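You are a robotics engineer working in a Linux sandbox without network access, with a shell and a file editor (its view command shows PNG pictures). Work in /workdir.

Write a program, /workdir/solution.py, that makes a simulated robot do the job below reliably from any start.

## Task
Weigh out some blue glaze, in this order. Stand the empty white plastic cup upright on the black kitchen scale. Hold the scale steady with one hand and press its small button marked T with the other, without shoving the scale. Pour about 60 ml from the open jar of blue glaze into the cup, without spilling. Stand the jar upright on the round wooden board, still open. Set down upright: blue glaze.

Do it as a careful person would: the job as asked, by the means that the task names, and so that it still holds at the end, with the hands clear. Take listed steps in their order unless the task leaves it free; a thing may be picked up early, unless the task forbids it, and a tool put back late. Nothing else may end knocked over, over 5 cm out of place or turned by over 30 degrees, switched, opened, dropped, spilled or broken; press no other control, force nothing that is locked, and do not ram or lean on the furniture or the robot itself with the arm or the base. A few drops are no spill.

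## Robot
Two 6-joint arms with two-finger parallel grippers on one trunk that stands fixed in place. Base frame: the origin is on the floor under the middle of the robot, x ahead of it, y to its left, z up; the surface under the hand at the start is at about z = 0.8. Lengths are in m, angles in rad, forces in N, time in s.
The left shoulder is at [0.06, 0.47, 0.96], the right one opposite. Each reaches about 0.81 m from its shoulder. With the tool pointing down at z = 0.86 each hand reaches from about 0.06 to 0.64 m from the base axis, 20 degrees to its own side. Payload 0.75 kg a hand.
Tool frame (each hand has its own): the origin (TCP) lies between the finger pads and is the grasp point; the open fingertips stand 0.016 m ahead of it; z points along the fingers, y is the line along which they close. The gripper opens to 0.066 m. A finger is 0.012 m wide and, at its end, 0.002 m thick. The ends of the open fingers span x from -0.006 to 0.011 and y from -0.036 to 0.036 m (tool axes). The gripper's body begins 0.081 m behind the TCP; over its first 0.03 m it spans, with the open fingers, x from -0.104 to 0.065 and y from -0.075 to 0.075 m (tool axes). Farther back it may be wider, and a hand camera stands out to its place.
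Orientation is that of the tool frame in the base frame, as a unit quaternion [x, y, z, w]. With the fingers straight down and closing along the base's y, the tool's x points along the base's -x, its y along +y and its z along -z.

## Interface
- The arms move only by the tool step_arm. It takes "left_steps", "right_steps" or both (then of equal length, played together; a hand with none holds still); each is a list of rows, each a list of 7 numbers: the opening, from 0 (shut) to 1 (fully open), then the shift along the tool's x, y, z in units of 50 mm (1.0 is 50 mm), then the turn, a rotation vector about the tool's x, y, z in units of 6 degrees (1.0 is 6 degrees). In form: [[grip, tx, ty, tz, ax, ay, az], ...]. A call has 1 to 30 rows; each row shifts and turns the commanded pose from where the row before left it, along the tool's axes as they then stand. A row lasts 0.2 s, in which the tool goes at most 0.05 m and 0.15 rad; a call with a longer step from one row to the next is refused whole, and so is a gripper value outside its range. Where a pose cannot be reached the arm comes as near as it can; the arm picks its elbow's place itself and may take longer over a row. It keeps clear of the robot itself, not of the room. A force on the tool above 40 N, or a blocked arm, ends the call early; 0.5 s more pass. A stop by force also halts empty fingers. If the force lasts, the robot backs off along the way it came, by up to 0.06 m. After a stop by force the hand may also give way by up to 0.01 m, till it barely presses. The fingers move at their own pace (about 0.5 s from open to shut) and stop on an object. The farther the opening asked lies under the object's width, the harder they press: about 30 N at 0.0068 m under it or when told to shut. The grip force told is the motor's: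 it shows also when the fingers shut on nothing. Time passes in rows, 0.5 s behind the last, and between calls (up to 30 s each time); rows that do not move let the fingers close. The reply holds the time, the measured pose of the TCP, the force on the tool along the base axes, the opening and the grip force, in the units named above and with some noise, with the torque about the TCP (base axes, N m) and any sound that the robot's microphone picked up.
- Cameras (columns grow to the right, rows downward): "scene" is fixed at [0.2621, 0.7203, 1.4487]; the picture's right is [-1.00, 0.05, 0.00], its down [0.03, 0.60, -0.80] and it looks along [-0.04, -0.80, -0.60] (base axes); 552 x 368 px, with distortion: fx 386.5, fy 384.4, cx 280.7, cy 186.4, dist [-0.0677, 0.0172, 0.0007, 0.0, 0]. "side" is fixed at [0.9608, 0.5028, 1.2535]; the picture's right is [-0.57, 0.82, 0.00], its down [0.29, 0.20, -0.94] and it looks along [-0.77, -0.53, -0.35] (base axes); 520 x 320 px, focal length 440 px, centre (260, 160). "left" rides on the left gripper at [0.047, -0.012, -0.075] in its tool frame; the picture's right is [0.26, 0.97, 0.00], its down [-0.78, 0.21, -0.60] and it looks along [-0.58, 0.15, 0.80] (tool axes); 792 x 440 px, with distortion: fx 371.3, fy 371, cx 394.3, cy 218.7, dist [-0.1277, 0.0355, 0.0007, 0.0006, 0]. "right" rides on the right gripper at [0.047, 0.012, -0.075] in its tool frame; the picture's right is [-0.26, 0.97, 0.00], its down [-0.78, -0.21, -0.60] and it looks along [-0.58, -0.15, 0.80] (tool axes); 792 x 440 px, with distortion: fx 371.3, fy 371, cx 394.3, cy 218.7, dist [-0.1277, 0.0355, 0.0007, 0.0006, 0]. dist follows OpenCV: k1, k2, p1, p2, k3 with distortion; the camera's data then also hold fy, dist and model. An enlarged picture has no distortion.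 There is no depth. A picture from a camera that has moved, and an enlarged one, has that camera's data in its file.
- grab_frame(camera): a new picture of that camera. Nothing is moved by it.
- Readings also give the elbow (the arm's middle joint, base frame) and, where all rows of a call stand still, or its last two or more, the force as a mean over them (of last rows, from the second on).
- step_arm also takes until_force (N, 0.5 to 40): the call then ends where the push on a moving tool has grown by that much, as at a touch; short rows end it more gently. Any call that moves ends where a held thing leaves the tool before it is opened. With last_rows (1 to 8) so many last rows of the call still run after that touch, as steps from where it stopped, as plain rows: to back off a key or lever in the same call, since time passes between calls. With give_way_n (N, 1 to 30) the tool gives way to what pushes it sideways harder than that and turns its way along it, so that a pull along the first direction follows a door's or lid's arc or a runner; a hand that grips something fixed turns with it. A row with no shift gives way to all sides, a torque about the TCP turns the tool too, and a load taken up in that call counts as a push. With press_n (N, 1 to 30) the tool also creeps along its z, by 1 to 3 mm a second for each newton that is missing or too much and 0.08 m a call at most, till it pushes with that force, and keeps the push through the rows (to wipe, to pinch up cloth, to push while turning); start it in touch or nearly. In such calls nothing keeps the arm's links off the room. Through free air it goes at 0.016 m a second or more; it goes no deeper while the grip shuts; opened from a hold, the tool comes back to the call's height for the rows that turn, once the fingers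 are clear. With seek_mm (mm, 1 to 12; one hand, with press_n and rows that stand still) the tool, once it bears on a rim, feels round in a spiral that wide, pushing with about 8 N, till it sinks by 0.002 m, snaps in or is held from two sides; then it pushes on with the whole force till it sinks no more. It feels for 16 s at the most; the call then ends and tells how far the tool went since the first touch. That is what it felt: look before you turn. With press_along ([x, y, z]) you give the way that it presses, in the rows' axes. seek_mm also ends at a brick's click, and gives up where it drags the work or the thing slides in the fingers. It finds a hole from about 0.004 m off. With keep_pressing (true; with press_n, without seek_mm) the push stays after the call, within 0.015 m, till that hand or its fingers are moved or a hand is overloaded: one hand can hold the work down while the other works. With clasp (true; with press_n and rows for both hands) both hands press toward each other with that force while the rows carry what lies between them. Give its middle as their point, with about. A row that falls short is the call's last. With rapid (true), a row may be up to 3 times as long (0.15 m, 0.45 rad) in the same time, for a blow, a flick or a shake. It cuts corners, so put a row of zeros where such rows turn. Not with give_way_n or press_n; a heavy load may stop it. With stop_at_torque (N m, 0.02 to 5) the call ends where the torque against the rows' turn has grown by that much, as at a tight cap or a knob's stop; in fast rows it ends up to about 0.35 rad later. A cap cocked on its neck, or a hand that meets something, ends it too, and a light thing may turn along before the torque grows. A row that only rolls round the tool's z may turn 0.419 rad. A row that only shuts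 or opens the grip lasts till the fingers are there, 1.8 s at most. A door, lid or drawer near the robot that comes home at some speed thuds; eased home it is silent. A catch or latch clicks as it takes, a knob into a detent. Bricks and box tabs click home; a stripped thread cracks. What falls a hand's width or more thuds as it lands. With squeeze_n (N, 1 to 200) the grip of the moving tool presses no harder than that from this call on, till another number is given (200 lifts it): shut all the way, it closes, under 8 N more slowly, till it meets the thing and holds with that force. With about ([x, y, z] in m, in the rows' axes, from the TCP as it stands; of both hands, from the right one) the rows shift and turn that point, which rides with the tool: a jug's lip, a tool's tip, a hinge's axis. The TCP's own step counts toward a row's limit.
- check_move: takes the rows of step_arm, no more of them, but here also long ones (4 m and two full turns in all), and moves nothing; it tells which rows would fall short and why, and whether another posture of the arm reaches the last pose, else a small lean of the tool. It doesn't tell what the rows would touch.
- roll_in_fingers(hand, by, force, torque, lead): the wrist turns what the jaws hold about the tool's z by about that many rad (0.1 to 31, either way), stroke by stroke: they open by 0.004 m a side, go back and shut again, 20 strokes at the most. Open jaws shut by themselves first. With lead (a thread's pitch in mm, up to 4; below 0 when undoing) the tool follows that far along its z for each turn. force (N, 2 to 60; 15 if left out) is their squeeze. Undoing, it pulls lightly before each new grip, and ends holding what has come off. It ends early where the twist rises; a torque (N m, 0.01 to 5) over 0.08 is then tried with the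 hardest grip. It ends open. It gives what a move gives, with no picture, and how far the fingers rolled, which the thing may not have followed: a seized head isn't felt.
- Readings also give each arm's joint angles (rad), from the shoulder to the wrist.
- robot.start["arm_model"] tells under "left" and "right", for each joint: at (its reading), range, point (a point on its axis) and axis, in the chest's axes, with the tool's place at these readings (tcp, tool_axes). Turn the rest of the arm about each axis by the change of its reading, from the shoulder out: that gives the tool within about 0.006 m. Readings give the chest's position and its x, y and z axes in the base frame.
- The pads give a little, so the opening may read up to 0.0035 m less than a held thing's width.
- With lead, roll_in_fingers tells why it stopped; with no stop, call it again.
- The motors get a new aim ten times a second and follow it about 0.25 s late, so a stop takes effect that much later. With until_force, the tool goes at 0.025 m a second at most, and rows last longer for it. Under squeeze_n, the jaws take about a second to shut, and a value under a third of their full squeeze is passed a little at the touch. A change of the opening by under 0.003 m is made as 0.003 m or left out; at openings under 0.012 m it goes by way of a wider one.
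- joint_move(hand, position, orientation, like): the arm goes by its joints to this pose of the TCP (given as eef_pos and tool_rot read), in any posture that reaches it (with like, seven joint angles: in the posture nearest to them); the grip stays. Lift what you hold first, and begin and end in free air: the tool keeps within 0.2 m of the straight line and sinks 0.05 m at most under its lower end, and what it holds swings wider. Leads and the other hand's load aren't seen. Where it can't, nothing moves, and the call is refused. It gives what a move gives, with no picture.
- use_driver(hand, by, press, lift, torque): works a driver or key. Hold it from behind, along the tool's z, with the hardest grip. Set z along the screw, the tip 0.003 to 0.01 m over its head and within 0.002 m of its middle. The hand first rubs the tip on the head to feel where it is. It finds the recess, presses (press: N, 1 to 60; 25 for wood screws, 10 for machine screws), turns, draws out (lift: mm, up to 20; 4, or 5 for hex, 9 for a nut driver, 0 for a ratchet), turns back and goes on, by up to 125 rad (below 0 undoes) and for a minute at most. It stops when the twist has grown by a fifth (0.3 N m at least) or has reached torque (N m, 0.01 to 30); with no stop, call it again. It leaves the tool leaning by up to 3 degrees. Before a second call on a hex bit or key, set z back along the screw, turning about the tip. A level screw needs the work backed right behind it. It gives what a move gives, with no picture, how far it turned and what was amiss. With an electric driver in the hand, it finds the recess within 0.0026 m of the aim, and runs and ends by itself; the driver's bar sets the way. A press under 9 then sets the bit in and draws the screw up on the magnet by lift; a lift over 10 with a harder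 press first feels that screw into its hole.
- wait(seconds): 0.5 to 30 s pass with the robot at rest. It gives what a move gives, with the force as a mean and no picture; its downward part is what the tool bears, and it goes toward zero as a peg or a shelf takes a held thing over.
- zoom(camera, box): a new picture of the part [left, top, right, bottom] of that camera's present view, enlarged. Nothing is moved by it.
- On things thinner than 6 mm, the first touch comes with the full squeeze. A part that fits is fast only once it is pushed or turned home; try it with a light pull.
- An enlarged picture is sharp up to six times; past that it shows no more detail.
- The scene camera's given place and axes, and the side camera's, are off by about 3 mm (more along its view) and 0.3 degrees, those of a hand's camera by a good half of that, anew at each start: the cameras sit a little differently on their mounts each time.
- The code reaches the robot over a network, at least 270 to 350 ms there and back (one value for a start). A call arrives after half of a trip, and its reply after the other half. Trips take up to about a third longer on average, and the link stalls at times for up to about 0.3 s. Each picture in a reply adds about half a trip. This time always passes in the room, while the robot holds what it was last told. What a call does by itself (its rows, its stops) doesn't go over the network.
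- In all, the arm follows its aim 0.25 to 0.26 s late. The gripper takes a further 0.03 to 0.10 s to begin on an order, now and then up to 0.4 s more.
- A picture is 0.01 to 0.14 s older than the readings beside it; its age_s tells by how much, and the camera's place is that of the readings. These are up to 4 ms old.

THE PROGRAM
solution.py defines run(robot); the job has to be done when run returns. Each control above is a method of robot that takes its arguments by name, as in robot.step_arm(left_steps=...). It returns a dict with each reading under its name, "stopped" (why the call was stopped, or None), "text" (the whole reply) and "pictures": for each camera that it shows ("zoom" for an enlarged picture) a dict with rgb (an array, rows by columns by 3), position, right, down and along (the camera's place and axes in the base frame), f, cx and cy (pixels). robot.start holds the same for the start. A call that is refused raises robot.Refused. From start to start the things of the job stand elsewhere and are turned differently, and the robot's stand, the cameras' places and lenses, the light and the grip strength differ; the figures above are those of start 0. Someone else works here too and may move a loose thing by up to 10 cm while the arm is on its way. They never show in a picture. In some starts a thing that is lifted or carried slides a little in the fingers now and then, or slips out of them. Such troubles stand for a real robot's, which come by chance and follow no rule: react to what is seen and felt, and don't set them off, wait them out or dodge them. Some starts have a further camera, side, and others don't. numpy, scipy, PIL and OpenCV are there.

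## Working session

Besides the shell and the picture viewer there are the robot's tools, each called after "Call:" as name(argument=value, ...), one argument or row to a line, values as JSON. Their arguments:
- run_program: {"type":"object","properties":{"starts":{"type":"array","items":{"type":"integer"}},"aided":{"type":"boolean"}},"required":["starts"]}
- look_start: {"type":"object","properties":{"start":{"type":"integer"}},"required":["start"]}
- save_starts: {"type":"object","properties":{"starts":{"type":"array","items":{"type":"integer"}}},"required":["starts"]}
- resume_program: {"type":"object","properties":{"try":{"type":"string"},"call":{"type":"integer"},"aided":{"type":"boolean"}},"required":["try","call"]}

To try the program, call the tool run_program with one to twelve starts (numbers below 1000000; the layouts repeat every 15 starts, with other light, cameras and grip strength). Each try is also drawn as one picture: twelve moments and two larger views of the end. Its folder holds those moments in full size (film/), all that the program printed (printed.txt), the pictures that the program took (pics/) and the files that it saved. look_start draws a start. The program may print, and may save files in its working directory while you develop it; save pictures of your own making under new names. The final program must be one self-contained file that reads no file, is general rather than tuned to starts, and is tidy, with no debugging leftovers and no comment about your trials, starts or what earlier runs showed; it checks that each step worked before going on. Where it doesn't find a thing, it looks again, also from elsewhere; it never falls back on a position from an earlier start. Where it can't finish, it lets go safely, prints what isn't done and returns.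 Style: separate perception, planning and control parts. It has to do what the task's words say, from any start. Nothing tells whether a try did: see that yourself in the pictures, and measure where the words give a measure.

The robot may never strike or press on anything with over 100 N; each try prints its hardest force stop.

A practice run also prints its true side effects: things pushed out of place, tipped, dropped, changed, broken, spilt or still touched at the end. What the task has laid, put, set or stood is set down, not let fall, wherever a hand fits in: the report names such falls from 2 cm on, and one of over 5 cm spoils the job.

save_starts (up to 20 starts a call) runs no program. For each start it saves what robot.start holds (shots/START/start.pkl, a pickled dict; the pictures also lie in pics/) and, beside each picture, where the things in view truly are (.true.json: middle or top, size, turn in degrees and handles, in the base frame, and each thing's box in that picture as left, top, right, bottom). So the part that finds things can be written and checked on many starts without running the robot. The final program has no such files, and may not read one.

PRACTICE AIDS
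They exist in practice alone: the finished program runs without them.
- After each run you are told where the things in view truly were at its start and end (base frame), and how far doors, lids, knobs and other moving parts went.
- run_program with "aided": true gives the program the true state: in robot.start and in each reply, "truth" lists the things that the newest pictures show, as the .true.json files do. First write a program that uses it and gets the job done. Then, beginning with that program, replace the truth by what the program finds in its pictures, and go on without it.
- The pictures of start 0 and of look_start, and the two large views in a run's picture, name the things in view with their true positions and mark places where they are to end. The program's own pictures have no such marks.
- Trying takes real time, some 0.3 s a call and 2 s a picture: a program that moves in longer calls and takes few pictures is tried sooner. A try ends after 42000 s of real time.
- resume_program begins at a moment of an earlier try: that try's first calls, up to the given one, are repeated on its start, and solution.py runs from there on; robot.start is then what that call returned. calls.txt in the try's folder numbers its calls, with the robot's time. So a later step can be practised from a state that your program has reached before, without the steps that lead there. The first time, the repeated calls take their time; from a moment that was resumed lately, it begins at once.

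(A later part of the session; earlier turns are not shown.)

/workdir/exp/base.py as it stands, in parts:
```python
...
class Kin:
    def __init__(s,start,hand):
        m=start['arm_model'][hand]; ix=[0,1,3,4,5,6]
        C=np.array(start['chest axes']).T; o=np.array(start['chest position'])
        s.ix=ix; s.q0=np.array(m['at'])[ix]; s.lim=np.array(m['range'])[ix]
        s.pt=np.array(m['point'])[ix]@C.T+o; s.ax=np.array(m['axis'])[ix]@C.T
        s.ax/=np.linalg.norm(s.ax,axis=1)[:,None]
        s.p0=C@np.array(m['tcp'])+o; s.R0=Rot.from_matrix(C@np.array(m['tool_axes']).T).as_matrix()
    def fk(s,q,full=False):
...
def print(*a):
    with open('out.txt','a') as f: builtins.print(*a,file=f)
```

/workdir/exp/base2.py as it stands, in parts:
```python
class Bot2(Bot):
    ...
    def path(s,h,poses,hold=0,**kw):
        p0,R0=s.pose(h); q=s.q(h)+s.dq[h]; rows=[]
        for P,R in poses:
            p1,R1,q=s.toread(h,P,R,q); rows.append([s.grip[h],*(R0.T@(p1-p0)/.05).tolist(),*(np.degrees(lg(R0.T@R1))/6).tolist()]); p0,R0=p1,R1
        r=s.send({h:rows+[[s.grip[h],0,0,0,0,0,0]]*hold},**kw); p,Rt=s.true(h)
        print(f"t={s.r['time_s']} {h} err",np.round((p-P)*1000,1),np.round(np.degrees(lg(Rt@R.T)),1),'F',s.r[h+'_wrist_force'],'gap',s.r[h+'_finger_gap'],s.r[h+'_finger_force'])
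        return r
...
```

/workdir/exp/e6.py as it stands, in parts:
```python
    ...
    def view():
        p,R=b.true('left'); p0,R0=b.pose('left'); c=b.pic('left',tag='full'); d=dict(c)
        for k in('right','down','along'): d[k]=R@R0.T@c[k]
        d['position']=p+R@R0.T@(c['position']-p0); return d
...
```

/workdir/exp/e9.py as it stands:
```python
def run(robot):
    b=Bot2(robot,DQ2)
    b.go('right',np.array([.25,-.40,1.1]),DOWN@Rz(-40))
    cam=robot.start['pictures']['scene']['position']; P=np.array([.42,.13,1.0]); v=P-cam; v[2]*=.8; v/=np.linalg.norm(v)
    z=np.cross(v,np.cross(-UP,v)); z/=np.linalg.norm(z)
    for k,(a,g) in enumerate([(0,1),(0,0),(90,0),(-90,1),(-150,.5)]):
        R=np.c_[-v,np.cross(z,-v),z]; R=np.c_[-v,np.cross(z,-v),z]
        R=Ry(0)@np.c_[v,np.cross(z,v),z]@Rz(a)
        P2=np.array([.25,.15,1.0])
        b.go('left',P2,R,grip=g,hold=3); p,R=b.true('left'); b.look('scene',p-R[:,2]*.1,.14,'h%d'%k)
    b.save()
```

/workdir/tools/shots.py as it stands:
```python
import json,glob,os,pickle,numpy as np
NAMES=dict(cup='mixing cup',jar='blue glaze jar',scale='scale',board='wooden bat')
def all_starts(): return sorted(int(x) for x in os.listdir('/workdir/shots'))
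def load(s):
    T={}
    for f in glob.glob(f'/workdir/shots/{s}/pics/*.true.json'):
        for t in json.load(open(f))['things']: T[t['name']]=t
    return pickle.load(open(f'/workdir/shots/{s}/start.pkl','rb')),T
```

View /workdir/view/a.png

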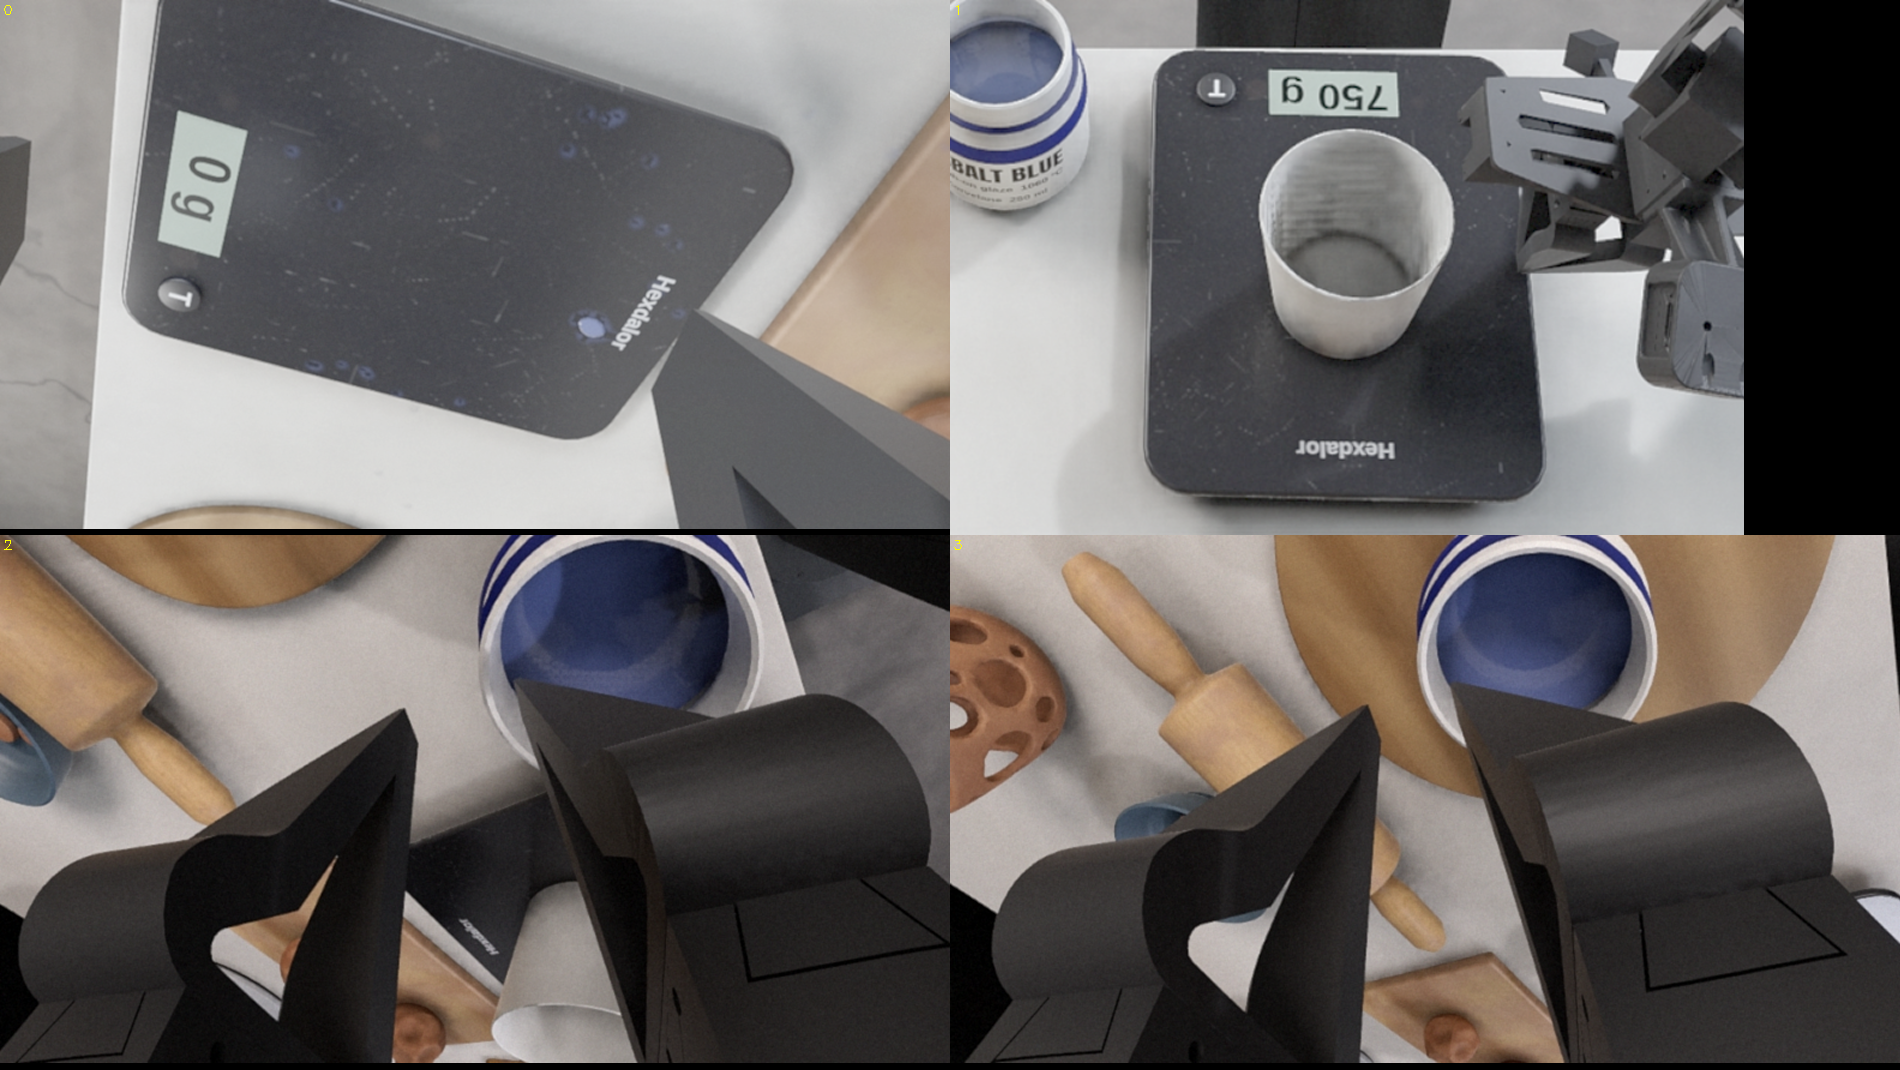

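```bash
mkdir -p /workdir/src; cd /workdir; cat > src/a_geometry.py <<'E'
"""Weigh out glaze with a two-armed robot.

The cup goes on the scale, the scale is steadied and tared, 60 ml are poured while the
display is read, and the jar is stood on the round board.

Parts: geometry, known shapes, kinematics, perception, planning, control, the job.
Poses are 4 x 4 matrices in the base frame; most functions take stacks of them.
"""
import itertools
from collections import namedtuple

import cv2
import numpy as np
from scipy.ndimage import map_coordinates
from scipy.spatial.transform import Rotation


class Trouble(Exception):
    """A step of the job cannot be done."""


# ======================================================================================
# Geometry
# ======================================================================================

UP = np.array([0.0, 0.0, 1.0])
DEG = np.pi / 180


def unit(vectors):
    return vectors / (np.linalg.norm(vectors, axis=-1, keepdims=True) + 1e-12)


def heading(angle):
    """Level unit vector at this azimuth."""
    return np.stack([np.cos(angle), np.sin(angle), np.zeros_like(angle)], axis=-1)


def frame(shift=(0, 0, 0), turn=(0, 0, 0)):
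    """Pose from a position and a rotation vector."""
    shift, turn = np.broadcast_arrays(np.asarray(shift, float), np.asarray(turn, float))
    pose = np.zeros(shift.shape[:-1] + (4, 4))
    matrices = Rotation.from_rotvec(turn.reshape(-1, 3).copy()).as_matrix()
    pose[..., :3, :3] = matrices.reshape(turn.shape + (3,))
    pose[..., :3, 3] = shift
    pose[..., 3, 3] = 1
    return pose


def frame_of(origin, axes):
    """Pose from a position and its three axes."""
    pose = frame(origin)
    pose[:3, :3] = Rotation.from_matrix(np.transpose(axes)).as_matrix()
    return pose


def spin(axis, angle):
    """Turn about the x (0), y (1) or z (2) axis."""
    return frame(turn=np.multiply.outer(angle, np.eye(3)[axis]))


def place(pose):
    return pose[..., :3, 3]


def turn_of(pose):
    return Rotation.from_matrix(pose[..., :3, :3]).as_rotvec()


def tilt_of(pose):
    return np.arccos(np.clip(pose[..., 2, 2], -1, 1))


def raised(pose, height):
    return frame(np.multiply.outer(height, UP)) @ pose


def carry(pose, points):
    """Points (n x 3) of a frame, in the frame's parent."""
    return points @ np.swapaxes(pose[..., :3, :3], -1, -2) + place(pose)[..., None, :]


def blend(first, last, shares):
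    """Poses on the straight way from one pose to another."""
    turns = np.outer(shares, turn_of(np.linalg.inv(first) @ last))
    poses = first @ frame(turn=turns)
    poses[:, :3, 3] = place(first) + np.outer(shares, place(last) - place(first))
    return poses


def ring(radius, height, count=60):
    return radius * heading(np.arange(count) * 2 * np.pi / count) + height * UP


def rounded_rectangle(width, length, corner, height):
    arcs = []
    for quarter, (x, y) in enumerate([(1, 1), (-1, 1), (-1, -1), (1, -1)]):
        middle = [x * (width / 2 - corner), y * (length / 2 - corner), height]
        arcs.append(middle + corner * heading((quarter + np.linspace(0, 1, 6)) * np.pi / 2))
    return np.vstack(arcs)


def hidden(eye, targets, spheres):
    """Which of the targets lie behind one of the spheres (x, y, z, radius)."""
    rays = targets - eye[..., None, :]
    ranges = np.linalg.norm(rays, axis=-1, keepdims=True)
    centres = spheres[..., :3] - eye[..., None, :]
    along = unit(rays) @ np.swapaxes(centres, -1, -2)
    spare = (centres ** 2).sum(-1) - spheres[..., 3] ** 2
    return ((along > 0) & (along < ranges) & (along ** 2 > spare[..., None, :])).any(-1)


# ======================================================================================
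# Known shapes. A thing's frame lies in the middle of its top, z up.
# ======================================================================================

TABLE = 0.8
WORK_AREA = np.array([[0.17, -0.58], [0.58, 0.50]])
TARGET_ML = 60
GRAMS_PER_ML = 1.0

# hull: points round the outside; colour: mix of red, green and blue in which it stands out;
# faintest: least relative contrast of its edges; rim: mean radius of a vessel's rim.
Shape = namedtuple("Shape", "height radius hull colour faintest rim", defaults=[None])
SHAPES = {
    "scale": Shape(0.018, 0.139, np.vstack([rounded_rectangle(0.17, 0.22, 0.018, -0.0005),
                                            rounded_rectangle(0.17, 0.22, 0.018, -0.004),
                                            rounded_rectangle(0.156, 0.206, 0.016, -0.018)]),
                   (0.3, 0.5, 0.2), 0.15),
    "board": Shape(0.008, 0.115, np.vstack([ring(0.1145, -0.001), ring(0.1145, -0.007)]),
                   (0.0, 0.0, 1.0), 0.15),
    "cup": Shape(0.075, 0.040, np.vstack([ring(0.0395, 0), ring(0.031, -0.074)]),
                 (0.3, 0.5, 0.2), 0.03, 0.0385),
    "jar": Shape(0.083, 0.038, np.vstack([ring(0.032, 0), ring(0.038, -0.025),
                                          ring(0.038, -0.079)]),
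                 (0.7, 0.3, 0.0), 0.08, 0.0305),
}
VESSELS = ("cup", "jar")

# Places on the scale. Only the strip beside the display can be pressed without being weighed.
PAN = np.array([0.0, 0.018, 0.0])
DISPLAY = np.array([0.0, -0.087, 0.0])
DISPLAY_SIZE = np.array([0.0607, 0.025])
BUTTON = np.array([0.055, -0.087, 0.003])
STEADY_SPOT = np.array([-0.062, -0.090, 0.0])
DISPLAY_OUTLINE = rounded_rectangle(*DISPLAY_SIZE, 0.0002, 0.0) + DISPLAY

# The hand as spheres (x, y, z, radius) in the tool frame; a finger's y counts from its pad.
FULL_GAP = 0.066
FINGERTIP = np.array([0.0025, 0.0, 0.018])
FINGER = np.array([(7, 1, 13, 5), (-2, 4, 10, 6), (5, 5, 3, 9), (3, 9, -7, 12), (0, 15, -18, 17),
                   (1, 15, -26, 18), (-11, 10, -43, 15), (22, 13, -51, 10), (17, 22, -55, 14),
                   (11, 10, -70, 19)]) / 1000
PALM = np.array([(0, -58, -93, 26), (0, -20, -93, 26), (0, 20, -93, 26), (0, 58, -93, 26),
                 (-82, 0, -112, 32), (-45, 0, -120, 24), (0, 0, -130, 36), (0, 0, -165, 35),
                 (52, 0, -86, 24)]) / 1000
CAMERA_SPHERE = 2 * len(FINGER) + len(PALM) - 1


def standing(name, position, yaw=0.0, floor=TABLE):
    """Pose of a thing that stands upright on a surface."""
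    return frame([position[0], position[1], floor + SHAPES[name].height], yaw * UP)


def vessel_spheres(name, pose):
    depths = np.array([0.022, SHAPES[name].height - 0.025])
    centres = carry(pose, -np.outer(depths, UP))
    return np.concatenate([centres, np.full(centres.shape[:-1] + (1,), 0.046)], axis=-1)


# ======================================================================================
# Kinematics
# ======================================================================================

SIDES = ("left", "right")
JOINTS = [0, 1, 3, 4, 5, 6]


class Kinematics:
    """A six-joint arm with a ball wrist, elbow up."""

    def __init__(self, start, side):
        model = start["arm_model"][side]
        chest = frame_of(start["chest position"], start["chest axes"])
        points = carry(chest, np.array(model["point"])[JOINTS])
        angles = np.array(model["at"])[JOINTS]
        self.limits = np.array(model["range"])[JOINTS]
        self.shoulder = points[1]
        upper, fore = points[2] - points[1], points[4] - points[2]
        self.upper, self.fore = np.linalg.norm(upper), np.linalg.norm(fore)
        azimuth = np.arctan2(*(upper + fore)[1::-1])
        upper_lean, fore_lean = (np.arctan2(v @ heading(azimuth), v[2]) for v in (upper, fore))
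        self.zero = np.zeros(6)
        self.zero[:3] = angles[:3] - [azimuth, upper_lean, fore_lean - upper_lean]
        self.flange = np.eye(4)
        tool = chest @ frame_of(model["tcp"], model["tool_axes"])
        self.flange = np.linalg.inv(self.pose(angles)) @ tool

    def _forearm(self, angles):
        """The elbow's place, and the frame at the wrist whose x runs along the forearm."""
        base, lean, bend = np.moveaxis(angles - self.zero, -1, 0)[:3]
        upper = spin(2, base) @ spin(1, lean - np.pi / 2)
        elbow = self.shoulder + self.upper * upper[..., :3, 0]
        wrist = upper @ spin(1, bend)
        wrist[..., :3, 3] = elbow + self.fore * wrist[..., :3, 0]
        return elbow, wrist

    def pose(self, angles):
        roll, pitch, twist = np.moveaxis(angles, -1, 0)[3:]
        wrist = self._forearm(angles)[1]
        return wrist @ spin(0, roll) @ spin(1, pitch) @ spin(0, twist) @ self.flange

    def solve(self, poses):
        """Joint angles for tool poses; the arm is stretched toward what is out of reach."""
        wrist = poses @ np.linalg.inv(self.flange)
        reach = place(wrist) - self.shoulder
        length = np.minimum(np.linalg.norm(reach, axis=-1), self.upper + self.fore)
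        cosine = (length ** 2 - self.upper ** 2 - self.fore ** 2) / (2 * self.upper * self.fore)
        bend = np.arccos(np.clip(cosine, -1, 1))
        angles = np.zeros(bend.shape + (6,)) + self.zero
        angles[..., 0] += np.arctan2(reach[..., 1], reach[..., 0])
        angles[..., 1] += (np.arctan2(np.hypot(reach[..., 0], reach[..., 1]), reach[..., 2])
                           - np.arctan2(self.fore * np.sin(bend), self.upper + self.fore * np.cos(bend)))
        angles[..., 2] += bend
        hand = np.swapaxes(self._forearm(angles)[1], -1, -2)[..., :3, :3] @ wrist[..., :3, :3]
        angles[..., 3] = np.arctan2(hand[..., 1, 0], -hand[..., 2, 0])
        angles[..., 4] = np.arccos(np.clip(hand[..., 0, 0], -1, 1))
        angles[..., 5] = np.arctan2(hand[..., 0, 1], hand[..., 0, 2])
        return angles

    def spheres(self, angles, gap):
        """Fingers, palm, forearm and upper arm as spheres."""
        finger = FINGER + [0, gap / 2, 0, 0]
        hand = np.vstack([finger, finger * [1, -1, 1, 1], PALM])
        elbow, wrist = self._forearm(angles)
        links = [place(wrist) + share * (elbow - place(wrist)) for share in np.linspace(0, 1, 8)]
        links += [elbow + share * (self.shoulder - elbow) for share in np.linspace(0.2, 1, 5)]
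        centres = np.concatenate([carry(self.pose(angles), hand[:, :3]), np.stack(links, -2)], -2)
        radii = np.r_[hand[:, 3], np.full(len(links), 0.038)][:, None]
        return np.concatenate([centres, np.broadcast_to(radii, centres.shape[:-1] + (1,))], -1)
E
cat > src/b_perception.py <<'E'


# ======================================================================================
# Perception
# ======================================================================================

# Short pieces of a thing's edges in its own frame, running anticlockwise in the picture.
# polarity: 1 where it is brighter outside, -1 where darker, 0 where either may be;
# blur: how far off the seen edge may lie, in metres.
Edges = namedtuple("Edges", "points tangents polarity blur")


def pick(edges, which):
    return Edges(*(field[which] for field in edges))


def join(parts):
    return Edges(*map(np.concatenate, zip(*parts)))


def trace(loop, spacing, polarity, blur=0.0004):
    """Evenly spaced edge pieces along a closed polygon."""
    sides = np.roll(loop, -1, axis=0) - loop
    lengths = np.linalg.norm(sides, axis=1)
    starts = np.cumsum(lengths) - lengths
    ways = np.arange(spacing / 2, lengths.sum(), spacing)
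    index = np.searchsorted(starts, ways, side="right") - 1
    tangents = unit(sides[index])
    points = loop[index] + tangents * (ways - starts[index])[:, None]
    return Edges(points, tangents, np.full(len(ways), polarity), np.full(len(ways), blur))


def silhouette(hull, eye):
    """The points of a convex body that form its outline when seen from the eye."""
    along = unit(hull.mean(0) - eye)
    right = unit(np.cross(along, UP + 1e-3))
    local = (hull - eye) @ np.array([right, np.cross(right, along), along]).T
    flat = (1000 * local[:, :2] / np.maximum(local[:, 2:], 1e-3)).astype(np.float32)
    return hull[cv2.convexHull(flat, clockwise=False, returnPoints=False)[:, 0]]


def seen_through_mouth(edges, eye, radius):
    share = eye[2] / (eye[2] - edges.points[:, 2:])
    crossings = eye + share * (edges.points - eye)
    return pick(edges, np.linalg.norm(crossings[:, :2], axis=1) < radius)


def facing(edges, eye):
    outward = np.cross(edges.tangents, UP)
    return pick(edges, (outward * unit(eye - edges.points)).sum(1) > 0.2)


def edges_of(name, eye):
    """The edges that a thing shows to an eye, which is given in the thing's frame."""
    shape = SHAPES[name]
    vessel = name in VESSELS
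    outline = trace(silhouette(shape.hull, eye), 0.004 if vessel else 0.007, int(not vessel))
    on_floor = outline.points[:, 2] < 0.005 - shape.height
    outline.blur[on_floor] = 0.0015
    if name == "board":
        return outline
    if name == "scale":
        return join([outline, trace(DISPLAY_OUTLINE, 0.003, -1, 0.0002)])
    parts = [pick(outline, outline.points[:, 2] < -0.004)]
    if name == "cup":
        floor = trace(ring(0.029, -0.072), 0.005, 1, 0.002)
        parts += [trace(ring(0.039, 0), 0.003, 0, 0.0006), seen_through_mouth(floor, eye, 0.035)]
    else:
        neck = trace(ring(0.0295, -0.0145), 0.004, 1, 0.0008)
        parts += [trace(ring(0.032, 0), 0.005, 0), trace(ring(0.0295, 0), 0.004, 1),
                  seen_through_mouth(neck, eye, 0.027),
                  facing(trace(ring(0.0340, -0.0135), 0.004, -1), eye),
                  facing(trace(ring(0.0345, -0.0167), 0.004, 1), eye)]
    return join(parts)


class View:
    """One picture with the data of its camera."""

    def __init__(self, camera, picture):
        self.camera = camera
        self.rgb = np.asarray(picture["rgb"], np.float32)
        self.size = np.array(self.rgb.shape[1::-1])
        self.pose = frame_of(picture["position"], [picture[k] for k in ("right", "down", "along")])
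        self.focal = np.array([picture["f"], picture.get("fy", picture["f"])])
        self.centre = np.array([picture["cx"], picture["cy"]])
        self.distortion = np.array(picture.get("dist", np.zeros(5)), float)
        self.free = None
        self._slopes = {}

    def pixels(self, points):
        """Where points of the camera's frame appear."""
        x, y = np.moveaxis(points[..., :2] / np.maximum(points[..., 2:], 1e-3), -1, 0)
        k1, k2, p1, p2, k3 = self.distortion
        r2 = np.minimum(x * x + y * y, 4)
        gain = 1 + r2 * (k1 + r2 * (k2 + r2 * k3))
        bent = np.stack([x * gain + 2 * p1 * x * y + p2 * (r2 + 2 * x * x),
                         y * gain + 2 * p2 * x * y + p1 * (r2 + 2 * y * y)], axis=-1)
        return bent * self.focal + self.centre

    def project(self, edges, in_camera):
        """Pixels of the edge pieces, and their outward normals in the picture."""
        pixels = self.pixels(carry(in_camera, edges.points))
        ahead = self.pixels(carry(in_camera, edges.points + 1e-4 * edges.tangents))
        return pixels, unit((ahead - pixels)[..., ::-1] * [-1, 1])

    def inside(self, pixels, border=4):
        return ((pixels > border) & (pixels < self.size - 1 - border)).all(-1)

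    def mask_out(self, pose, spheres):
        """Note which parts of the table are behind the spheres."""
        grid = np.stack(np.meshgrid(*(np.arange(1.5, n, 4) for n in self.size)), axis=-1)
        matrix = np.c_[np.diag([*self.focal, 0])[:, :2], [*self.centre, 1]]
        flat = cv2.undistortPoints(grid.reshape(-1, 1, 2), matrix, self.distortion)[:, 0]
        rays = np.c_[flat, np.ones(len(flat))] @ pose[:3, :3].T
        ranges = (pose[2, 3] - TABLE) / np.maximum(-rays[:, 2:], 0.1)
        covered = hidden(place(pose), place(pose) + rays * ranges, spheres)
        self.free = ~covered.reshape(grid.shape[:2])

    def visible(self, pixels):
        cells = np.clip(pixels, 0, self.size - 5).astype(int) // 4
        return self.inside(pixels) & self.free[cells[..., 1], cells[..., 0]]

    def grey(self, name):
        return self.rgb @ np.float32(SHAPES[name].colour)

    def slopes(self, name, blur):
        """Direction of the brightness slope at each pixel: length 1 at clear edges, else less."""
        blur = 0.8 * 1.3 ** round(np.log(max(blur / 0.8, 1)) / np.log(1.3))
        if (name, blur) not in self._slopes:
            smooth = cv2.GaussianBlur(np.log(self.grey(name) + 20), (0, 0), blur)
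            slope = np.dstack(np.gradient(smooth)[::-1])
            strength = np.linalg.norm(slope, axis=2, keepdims=True)
            floor = max(SHAPES[name].faintest / (2.5 * blur), np.percentile(strength[::4, ::4], 50))
            self._slopes[name, blur] = slope / np.hypot(strength, floor)
        return self._slopes[name, blur]

    def agreement(self, name, edges, pixels, normals, blur):
        """For each edge piece: near 1 if the picture has such an edge there, 0 if unseen."""
        cells = np.clip(pixels + 0.5, 0, self.size - 1).astype(int)
        slope = self.slopes(name, blur)[cells[..., 1], cells[..., 0]]
        across = (slope * normals).sum(-1)
        either = 2 * across ** 2 - (slope ** 2).sum(-1)
        signed = either.clip(0) * np.sign(across) * edges.polarity
        return np.where(edges.polarity == 0, either, signed) * self.visible(pixels)

    def nearest_edges(self, name, polarity, pixels, normals, window):
        """Distance along each normal to the picture's edge, and whether there is one."""
        steps = np.arange(-window, window + 0.01, 0.5)
        beside = np.multiply.outer([-1.5, 0, 1.5], normals[:, ::-1] * [1, -1])
        spots = (pixels + beside)[:, :, None] + steps[:, None] * normals[:, None]
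        grey = cv2.GaussianBlur(self.grey(name), (0, 0), 0.7)
        profiles = map_coordinates(grey, [spots[..., 1], spots[..., 0]], order=1, mode="nearest")
        profiles = profiles.mean(0)
        slope = np.gradient(profiles, 0.5, axis=1)
        slope = np.where(polarity[:, None] == 0, np.abs(slope), slope * polarity[:, None])
        peaks = np.zeros_like(slope)
        peaks[:, 1:-1] = slope[:, 1:-1] * (slope[:, 1:-1] > np.maximum(slope[:, :-2], slope[:, 2:]))
        best = (np.sqrt(peaks.clip(0)) * np.exp(-0.5 * (steps / window) ** 2)).argmax(1).clip(1)
        before, peak, after = (slope[np.arange(len(best)), best + k] for k in (-1, 0, 1))
        fine = 0.25 * (after - before) / np.maximum(2 * peak - before - after, 1e-6)
        clear = peaks[np.arange(len(best)), best] > SHAPES[name].faintest * profiles.mean(1) / 5
        return steps[best] + fine.clip(-0.25, 0.25), clear


class Tracker:
    """Kalman filter over the errors of arms and cameras and the poses of the things.

    It is fed by fitting the things' edges to pictures. A held thing rides on its hand.
    """

    JOINT_ERROR = np.array([2.0, 1.2, 1.5, 4.0, 2.5, 3.5]) * DEG
    JOINT_PLAY = np.array([0.12, 0.15, 0.2, 0.3, 0.3, 0.3]) * DEG
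    HAND_MOUNT = np.array([0.002] * 3 + [0.2 * DEG] * 3)
    FIXED_MOUNT = np.array([0.003, 0.003, 0.006] + [0.3 * DEG] * 3)
    JUST_FOUND = np.array([0.008, 0.008, 0.0005, 0.002, 0.002, 4 * DEG])
    NUDGED = np.array([0.0006, 0.0006, 0, 0, 0, 0.15 * DEG])
    IN_FINGERS = np.array([0.003, 0.003, 0.004, 5 * DEG, 5 * DEG, 0])
    CONVINCING = {"scale": 0.45, "board": 0.55, "cup": 0.33, "jar": 0.4}

    def __init__(self, arms, fixed_cameras):
        self.arms = arms
        errors = {camera: self.FIXED_MOUNT for camera in fixed_cameras}
        for side in SIDES:
            errors.update({side: self.HAND_MOUNT, side + " joints": self.JOINT_ERROR,
                           side + " play": self.JOINT_PLAY})
        errors.update({name: np.zeros(6) for name in SHAPES})
        self.part = {key: slice(6 * k, 6 * k + 6) for k, key in enumerate(errors)}
        self.state = np.zeros(6 * len(errors))
        self.covariance = np.diag(np.concatenate(list(errors.values())) ** 2)
        self.anchor, self.holder = {}, {}
        self.last_looked = {side: arms[side].angles for side in SIDES}
        self.random = np.random.default_rng(0)

    # ---- present estimates; a stack of states gives a stack of poses

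    def _get(self, key, state):
        return (self.state if state is None else state)[..., self.part[key]]

    def _correction(self, key, state):
        values = self._get(key, state)
        return frame(values[..., :3], values[..., 3:])

    def offsets(self, side, state=None):
        """True joint angles less their readings."""
        return self._get(side + " joints", state) + self._get(side + " play", state)

    def angles(self, side, state=None):
        return self.arms[side].angles + self.offsets(side, state)

    def tool(self, side, state=None):
        return self.arms[side].kinematics.pose(self.angles(side, state))

    def spheres(self, side):
        return self.arms[side].kinematics.spheres(self.angles(side), self.arms[side].gap)

    def camera(self, name, told, state=None):
        """True pose of a camera whose pose is told as given."""
        if name in SIDES:
            told = self.tool(name, state) @ np.linalg.inv(self.arms[name].pose) @ told
        return told @ self._correction(name, state)

    def thing(self, name, state=None):
        pose = self.anchor[name] @ self._correction(name, state)
        return self.tool(self.holder[name], state) @ pose if name in self.holder else pose

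    def in_hand(self, name):
        return self.anchor[name] @ self._correction(name, None)

    def blockers(self, camera):
        """The arms' spheres as they stand in a camera's way, with a margin."""
        parts = [np.delete(self.spheres(side), CAMERA_SPHERE, axis=0) + [0, 0, 0, 0.0015]
                 if side == camera else self.spheres(side) + [0, 0, 0, 0.006] for side in SIDES]
        return np.vstack(parts)

    def unhidden(self, name, eye, points):
        """Which points of a thing are not behind one of the other vessels."""
        others = [vessel_spheres(other, self.thing(other))
                  for other in VESSELS if other != name and other in self.anchor]
        return ~hidden(eye, points, np.vstack(others + [np.zeros((1, 4))]))

    # ---- changes that are known without looking

    def _restart(self, name, anchor, spread):
        self.anchor[name] = anchor
        part = self.part[name]
        self.state[part] = self.covariance[part, :] = self.covariance[:, part] = 0
        self._loosen(name, spread)

    def _loosen(self, key, spread):
        self.covariance[self.part[key], self.part[key]] += np.diag(np.square(spread))

    def stands_at(self, name, pose):
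        self.holder.pop(name, None)
        self._restart(name, pose, self.JUST_FOUND)

    def picked_up(self, name, side):
        self._restart(name, np.linalg.inv(self.tool(side)) @ self.thing(name), self.IN_FINGERS)
        self.holder[name] = side

    def _let_time_pass(self, camera, names):
        """Forget an arm's play as far as it has moved, and let the things have shifted."""
        if camera in SIDES:
            angles, part = self.arms[camera].angles, self.part[camera + " play"]
            kept = np.exp(-0.1 - np.linalg.norm(angles - self.last_looked[camera]) / 0.6)
            self.last_looked[camera] = angles
            self.state[part] *= kept
            self.covariance[part, :] *= kept
            self.covariance[:, part] *= kept
            self._loosen(camera + " play", self.JOINT_PLAY * np.sqrt(1 - kept ** 2))
        for name in names:
            if name in self.holder:
                self._restart(name, self.in_hand(name), self.IN_FINGERS)
            else:
                self._loosen(name, self.NUDGED)

    # ---- fitting edges to a picture

    def _in_camera(self, view, name, state):
        return np.linalg.inv(self.camera(view.camera, view.pose, state)) @ self.thing(name, state)

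    def _showing(self, view, name, state):
        """The edges that the thing should show in the view, their share of all, pixels a metre."""
        in_camera = self._in_camera(view, name, state)
        edges = edges_of(name, place(np.linalg.inv(in_camera)))
        eye = place(self.camera(view.camera, view.pose, state))
        shown = (view.visible(view.pixels(carry(in_camera, edges.points)))
                 & self.unhidden(name, eye, carry(self.thing(name, state), edges.points)))
        return pick(edges, shown), shown.mean(), view.focal[0] / max(in_camera[2, 3], 0.05)

    def score(self, view, name, state):
        """How well the picture bears out the thing's pose; None if too little of it shows."""
        edges, share, scale = self._showing(view, name, state)
        if share < 0.2:
            return None
        pixels, normals = view.project(edges, self._in_camera(view, name, state))
        return view.agreement(name, edges, pixels, normals, 0.0008 * scale).mean()

    def _align_roughly(self, view, names, state):
        """Sample the plausible states, ever more narrowly, for the one that fits best."""
        values, vectors = np.linalg.eigh(self.covariance)
        root = vectors * np.sqrt(values.clip(0))
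        shown = {name: self._showing(view, name, state)[0] for name in names}
        shown = {name: pick(edges, slice(None, None, 2)) for name, edges in shown.items()}
        centres, width = np.zeros((1, len(state))), 1.2
        for count in (5000, 1500, 1000, 600, 600, 600, 600):
            draws = centres[np.arange(count) % len(centres)]
            draws[len(centres):] += width * self.random.normal(size=draws.shape)[len(centres):]
            states = state + draws @ root.T
            spread, total = [], 0
            projected = {name: view.project(edges, self._in_camera(view, name, states))
                         for name, edges in shown.items() if len(edges.points)}
            if not projected:
                return state
            for pixels, _ in projected.values():
                spread.append(np.median(np.abs(pixels[::len(centres)] - pixels[0]).max(-1)))
            if max(spread) < 2:
                break
            for name, (pixels, normals) in projected.items():
                blur = np.clip(max(spread) / 5, 1.5, 7)
                total = total + view.agreement(name, shown[name], pixels, normals, blur).sum(-1)
            centres, width = draws[np.argsort(-total)[:12]], width * 0.45
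        return state + centres[0] @ root.T

    def _fit(self, view, names):
        """State and covariance after the picture, by an iterated robust Kalman update."""
        state, covariance = self._align_roughly(view, names, self.state), self.covariance
        step, identity = 1e-5, np.eye(len(state))
        for window in (6, 4, 3, 2, 2):
            information, pull = np.zeros_like(identity), np.zeros(len(state))
            for name in names:
                edges, _, scale = self._showing(view, name, state)
                if len(edges.points) < 10:
                    continue
                in_camera = self._in_camera(view, name, np.vstack([state, state + step * identity]))
                pixels, normals = view.project(edges, in_camera[0])
                moved = view.pixels(carry(in_camera[1:], edges.points))
                jacobian = ((moved - pixels) * normals).sum(-1).T / step
                distance, clear = view.nearest_edges(name, edges.polarity, pixels, normals,
                                                     round(window * max(1, scale / 1500)))
                noise = np.hypot(0.4, edges.blur * scale)
                weight = clear / (noise ** 2 + (2 * distance / window) ** 2 * 2) / 6
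                information += jacobian.T @ (weight[:, None] * jacobian)
                pull += jacobian.T @ (weight * (distance + jacobian @ (state - self.state)))
            covariance = np.linalg.solve(identity + self.covariance @ information, self.covariance)
            state = self.state + covariance @ pull
        return state, (covariance + covariance.T) / 2

    def observe(self, view, names):
        """Refine the estimates by a picture. Returns the things that it shows where expected."""
        self._let_time_pass(view.camera, names)
        view.mask_out(self.camera(view.camera, view.pose), self.blockers(view.camera))
        names = [name for name in names if self.score(view, name, self.state) is not None]
        while names:
            state, covariance = self._fit(view, names)
            merit = {name: (self.score(view, name, state) or 0) - self.CONVINCING[name]
                     for name in names}
            worst = min(names, key=merit.get)
            if merit[worst] > 0:
                self.state, self.covariance = state, covariance
                break
            names.remove(worst)
        return names

    # ---- searching

    def _candidates(self, view, name, area, floor):
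        """Poses in an area at which the picture looks most like the thing, best first."""
        camera = self.camera(view.camera, view.pose)
        step = 0.005 if name in VESSELS else 0.008
        tile = np.array([[x, y, 0] for x in range(-6, 6) for y in range(-6, 6)]) * step
        middles = itertools.product(*(np.arange(low + 6 * step, high + 6 * step, 12 * step)
                                      for low, high in area.T))
        yaws = np.arange(0, np.pi, 6 * DEG) if name == "scale" else [0.0]
        found = []
        for middle, yaw in itertools.product(middles, yaws):
            in_camera = np.linalg.inv(camera) @ standing(name, middle, yaw, floor)
            scale = view.focal[0] / max(in_camera[2, 3], 0.05)
            if not view.inside(view.pixels(place(in_camera)), -0.1 * scale):
                continue
            edges = edges_of(name, place(np.linalg.inv(in_camera)))
            if name == "scale":
                edges = pick(edges, np.flatnonzero(edges.polarity > 0)[::2])
            points = carry(in_camera, edges.points) + (tile @ camera[:3, :3])[:, None]
            pixels, normals = view.pixels(points), view.project(edges, in_camera)[1]
            total = view.agreement(name, edges, pixels, normals, 0.45 * step * scale).sum(-1)
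            merit = total / (0.75 * view.visible(pixels).sum(-1) + 0.25 * len(edges.points))
            found.append((merit.max(), middle + tile[merit.argmax(), :2], yaw))
        best = []
        for _, position, yaw in sorted(found, key=lambda entry: -entry[0]):
            if all(np.linalg.norm(position - other) > 0.015 for other, _ in best):
                best.append((position, yaw))
        ends = (0, np.pi) if name == "scale" else (0,)
        return [standing(name, position, yaw + end, floor)
                for position, yaw in best[:4] for end in ends]

    def search(self, view, name, area, floor=TABLE):
        """Find a standing thing anywhere in an area. Returns whether it was found."""
        view.mask_out(self.camera(view.camera, view.pose), self.blockers(view.camera))
        before = self.state, self.covariance, self.anchor
        best, best_score = before, self.CONVINCING[name]
        for pose in self._candidates(view, name, area, floor):
            self.state, self.covariance, self.anchor = (item.copy() for item in before)
            self.stands_at(name, pose)
            state, covariance = self._fit(view, [name])
            score = self.score(view, name, state) or 0
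            if score > best_score and self._has_room(name, pose):
                best, best_score = (state, covariance, self.anchor), score
        self.state, self.covariance, self.anchor = best
        return best is not before

    def _has_room(self, name, pose):
        """One vessel is not to be taken for the other."""
        return name not in VESSELS or all(
            np.linalg.norm(place(self.thing(other) - pose)[:2]) > 0.06
            for other in VESSELS if other != name and other in self.anchor and other not in self.holder)
E
cat > tools/lib.py <<'E'
import sys,glob,time,pickle,json
sys.path.insert(0,'/workdir/tools')
import shots; from mont import mont
for f in sorted(glob.glob('/workdir/src/[a-y]_*.py')): exec(compile(open(f).read(),f,'exec'))
np.set_printoptions(precision=4,suppress=True,linewidth=170)
class StubArm:
    def __init__(s,start,side,read=None):
        s.kinematics=Kinematics(start,side); s.side=side; s.set(read or start)
    def set(s,r): s.angles=np.array(r[s.side+'_joint angles'])[JOINTS]; s.pose=s.kinematics.pose(s.angles); s.gap=r[s.side+'_finger_gap']
def overlay(tr,view,names,k=1):
    im=cv2.resize(view.rgb[:,:,::-1].astype(np.uint8),None,fx=k,fy=k,interpolation=cv2.INTER_CUBIC)
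    for n in names:
        if n not in tr.anchor: continue
        e=tr._showing(view,n,tr.state)[0]; px,nn=view.project(e,tr._in_camera(view,n,tr.state))
        for p,s in zip(px,e.polarity): cv2.circle(im,tuple(np.round(((p+.5)*k-.5)*8).astype(int)),8,{1:(0,0,255),0:(0,200,0),-1:(255,0,255)}[s],-1,cv2.LINE_AA,3)
    return im
E
cat > /tmp/t1.py <<'E'
exec(open('/workdir/tools/lib.py').read())
st,T=shots.load(2)
for side in SIDES:
    a=StubArm(st,side); print(place(a.pose)-st[side+'_eef_pos'], a.kinematics.solve(a.pose)-a.angles)
D=pickle.load(open('runs/011_start2/log.pkl','rb'))
for l in D['log'][::12]:
    a.set(l['read']); print(place(a.pose)-l['read']['right_eef_pos'], np.degrees(turn_of(np.linalg.inv(a.pose)@frame(turn=Rotation.from_quat(l['read']['right_tool_rot']).as_rotvec()))), np.abs(a.kinematics.solve(a.pose)-a.angles).max())
arms={s:StubArm(st,s) for s in SIDES}; tr=Tracker(arms,['scene','side']); v=View('scene',st['pictures']['scene'])
for n in ('scale','board','jar','cup'):
    t=time.time(); ok=tr.search(v,n,WORK_AREA); print(n,ok,time.time()-t, ok and (place(tr.thing(n)),tr.score(v,n,tr.state)),T[shots.NAMES[n]]['centre'])
cv2.imwrite('view/a.png',overlay(tr,v,SHAPES,3))
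E
python3 /tmp/t1.py
```

```text
[-0.0002 -0.0005 -0.0001] [ 0.  0. -0.  0.  0.  0.]
[ 0.     -0.0004 -0.0004] [-0. -0.  0.  0. -0. -0.]
[ 0.     -0.0005 -0.0004] [-0.0029 -0.0565 -0.0128] 5.551115123125783e-17
[-0.0001 -0.0003  0.0001] [ 0.0608 -0.0004 -0.0242] 2.220446049250313e-16
[-0.0001 -0.0001  0.0001] [ 0.0325  0.0242 -0.0017] 3.3306690738754696e-16
[-0.0002 -0.0004 -0.    ] [ 0.055  -0.1301 -0.0798] 2.220446049250313e-16
[ 0.0003 -0.0006 -0.0003] [ 0.1115 -0.0548 -0.1331] 2.220446049250313e-16
[ 0.0004 -0.0002 -0.0004] [-0.0181 -0.0541 -0.0519] 4.440892098500626e-16
[ 0.0001 -0.0006 -0.0002] [ 0.093  -0.1471  0.0641] 4.440892098500626e-16
[-0.0002 -0.0006  0.0002] [-0.0596 -0.0385 -0.1288] 8.881784197001252e-16
scale True 5.465167999267578 (array([ 0.3724, -0.0359,  0.8179]), np.float64(0.8287481384428435)) [0.373, -0.032, 0.809]
board True 0.6337652206420898 (array([ 0.3767, -0.3627,  0.8081]), np.float64(0.7147944615036952)) [0.375, -0.36, 0.804]
jar True 1.9489588737487793 (array([ 0.3042, -0.1852,  0.883 ]), np.float64(0.6041851432702222)) [0.304, -0.183, 0.841]
cup True 1.2252111434936523 (array([0.2927, 0.1798, 0.875 ]), np.float64(0.6738237367232369)) [0.297, 0.18, 0.838]
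```

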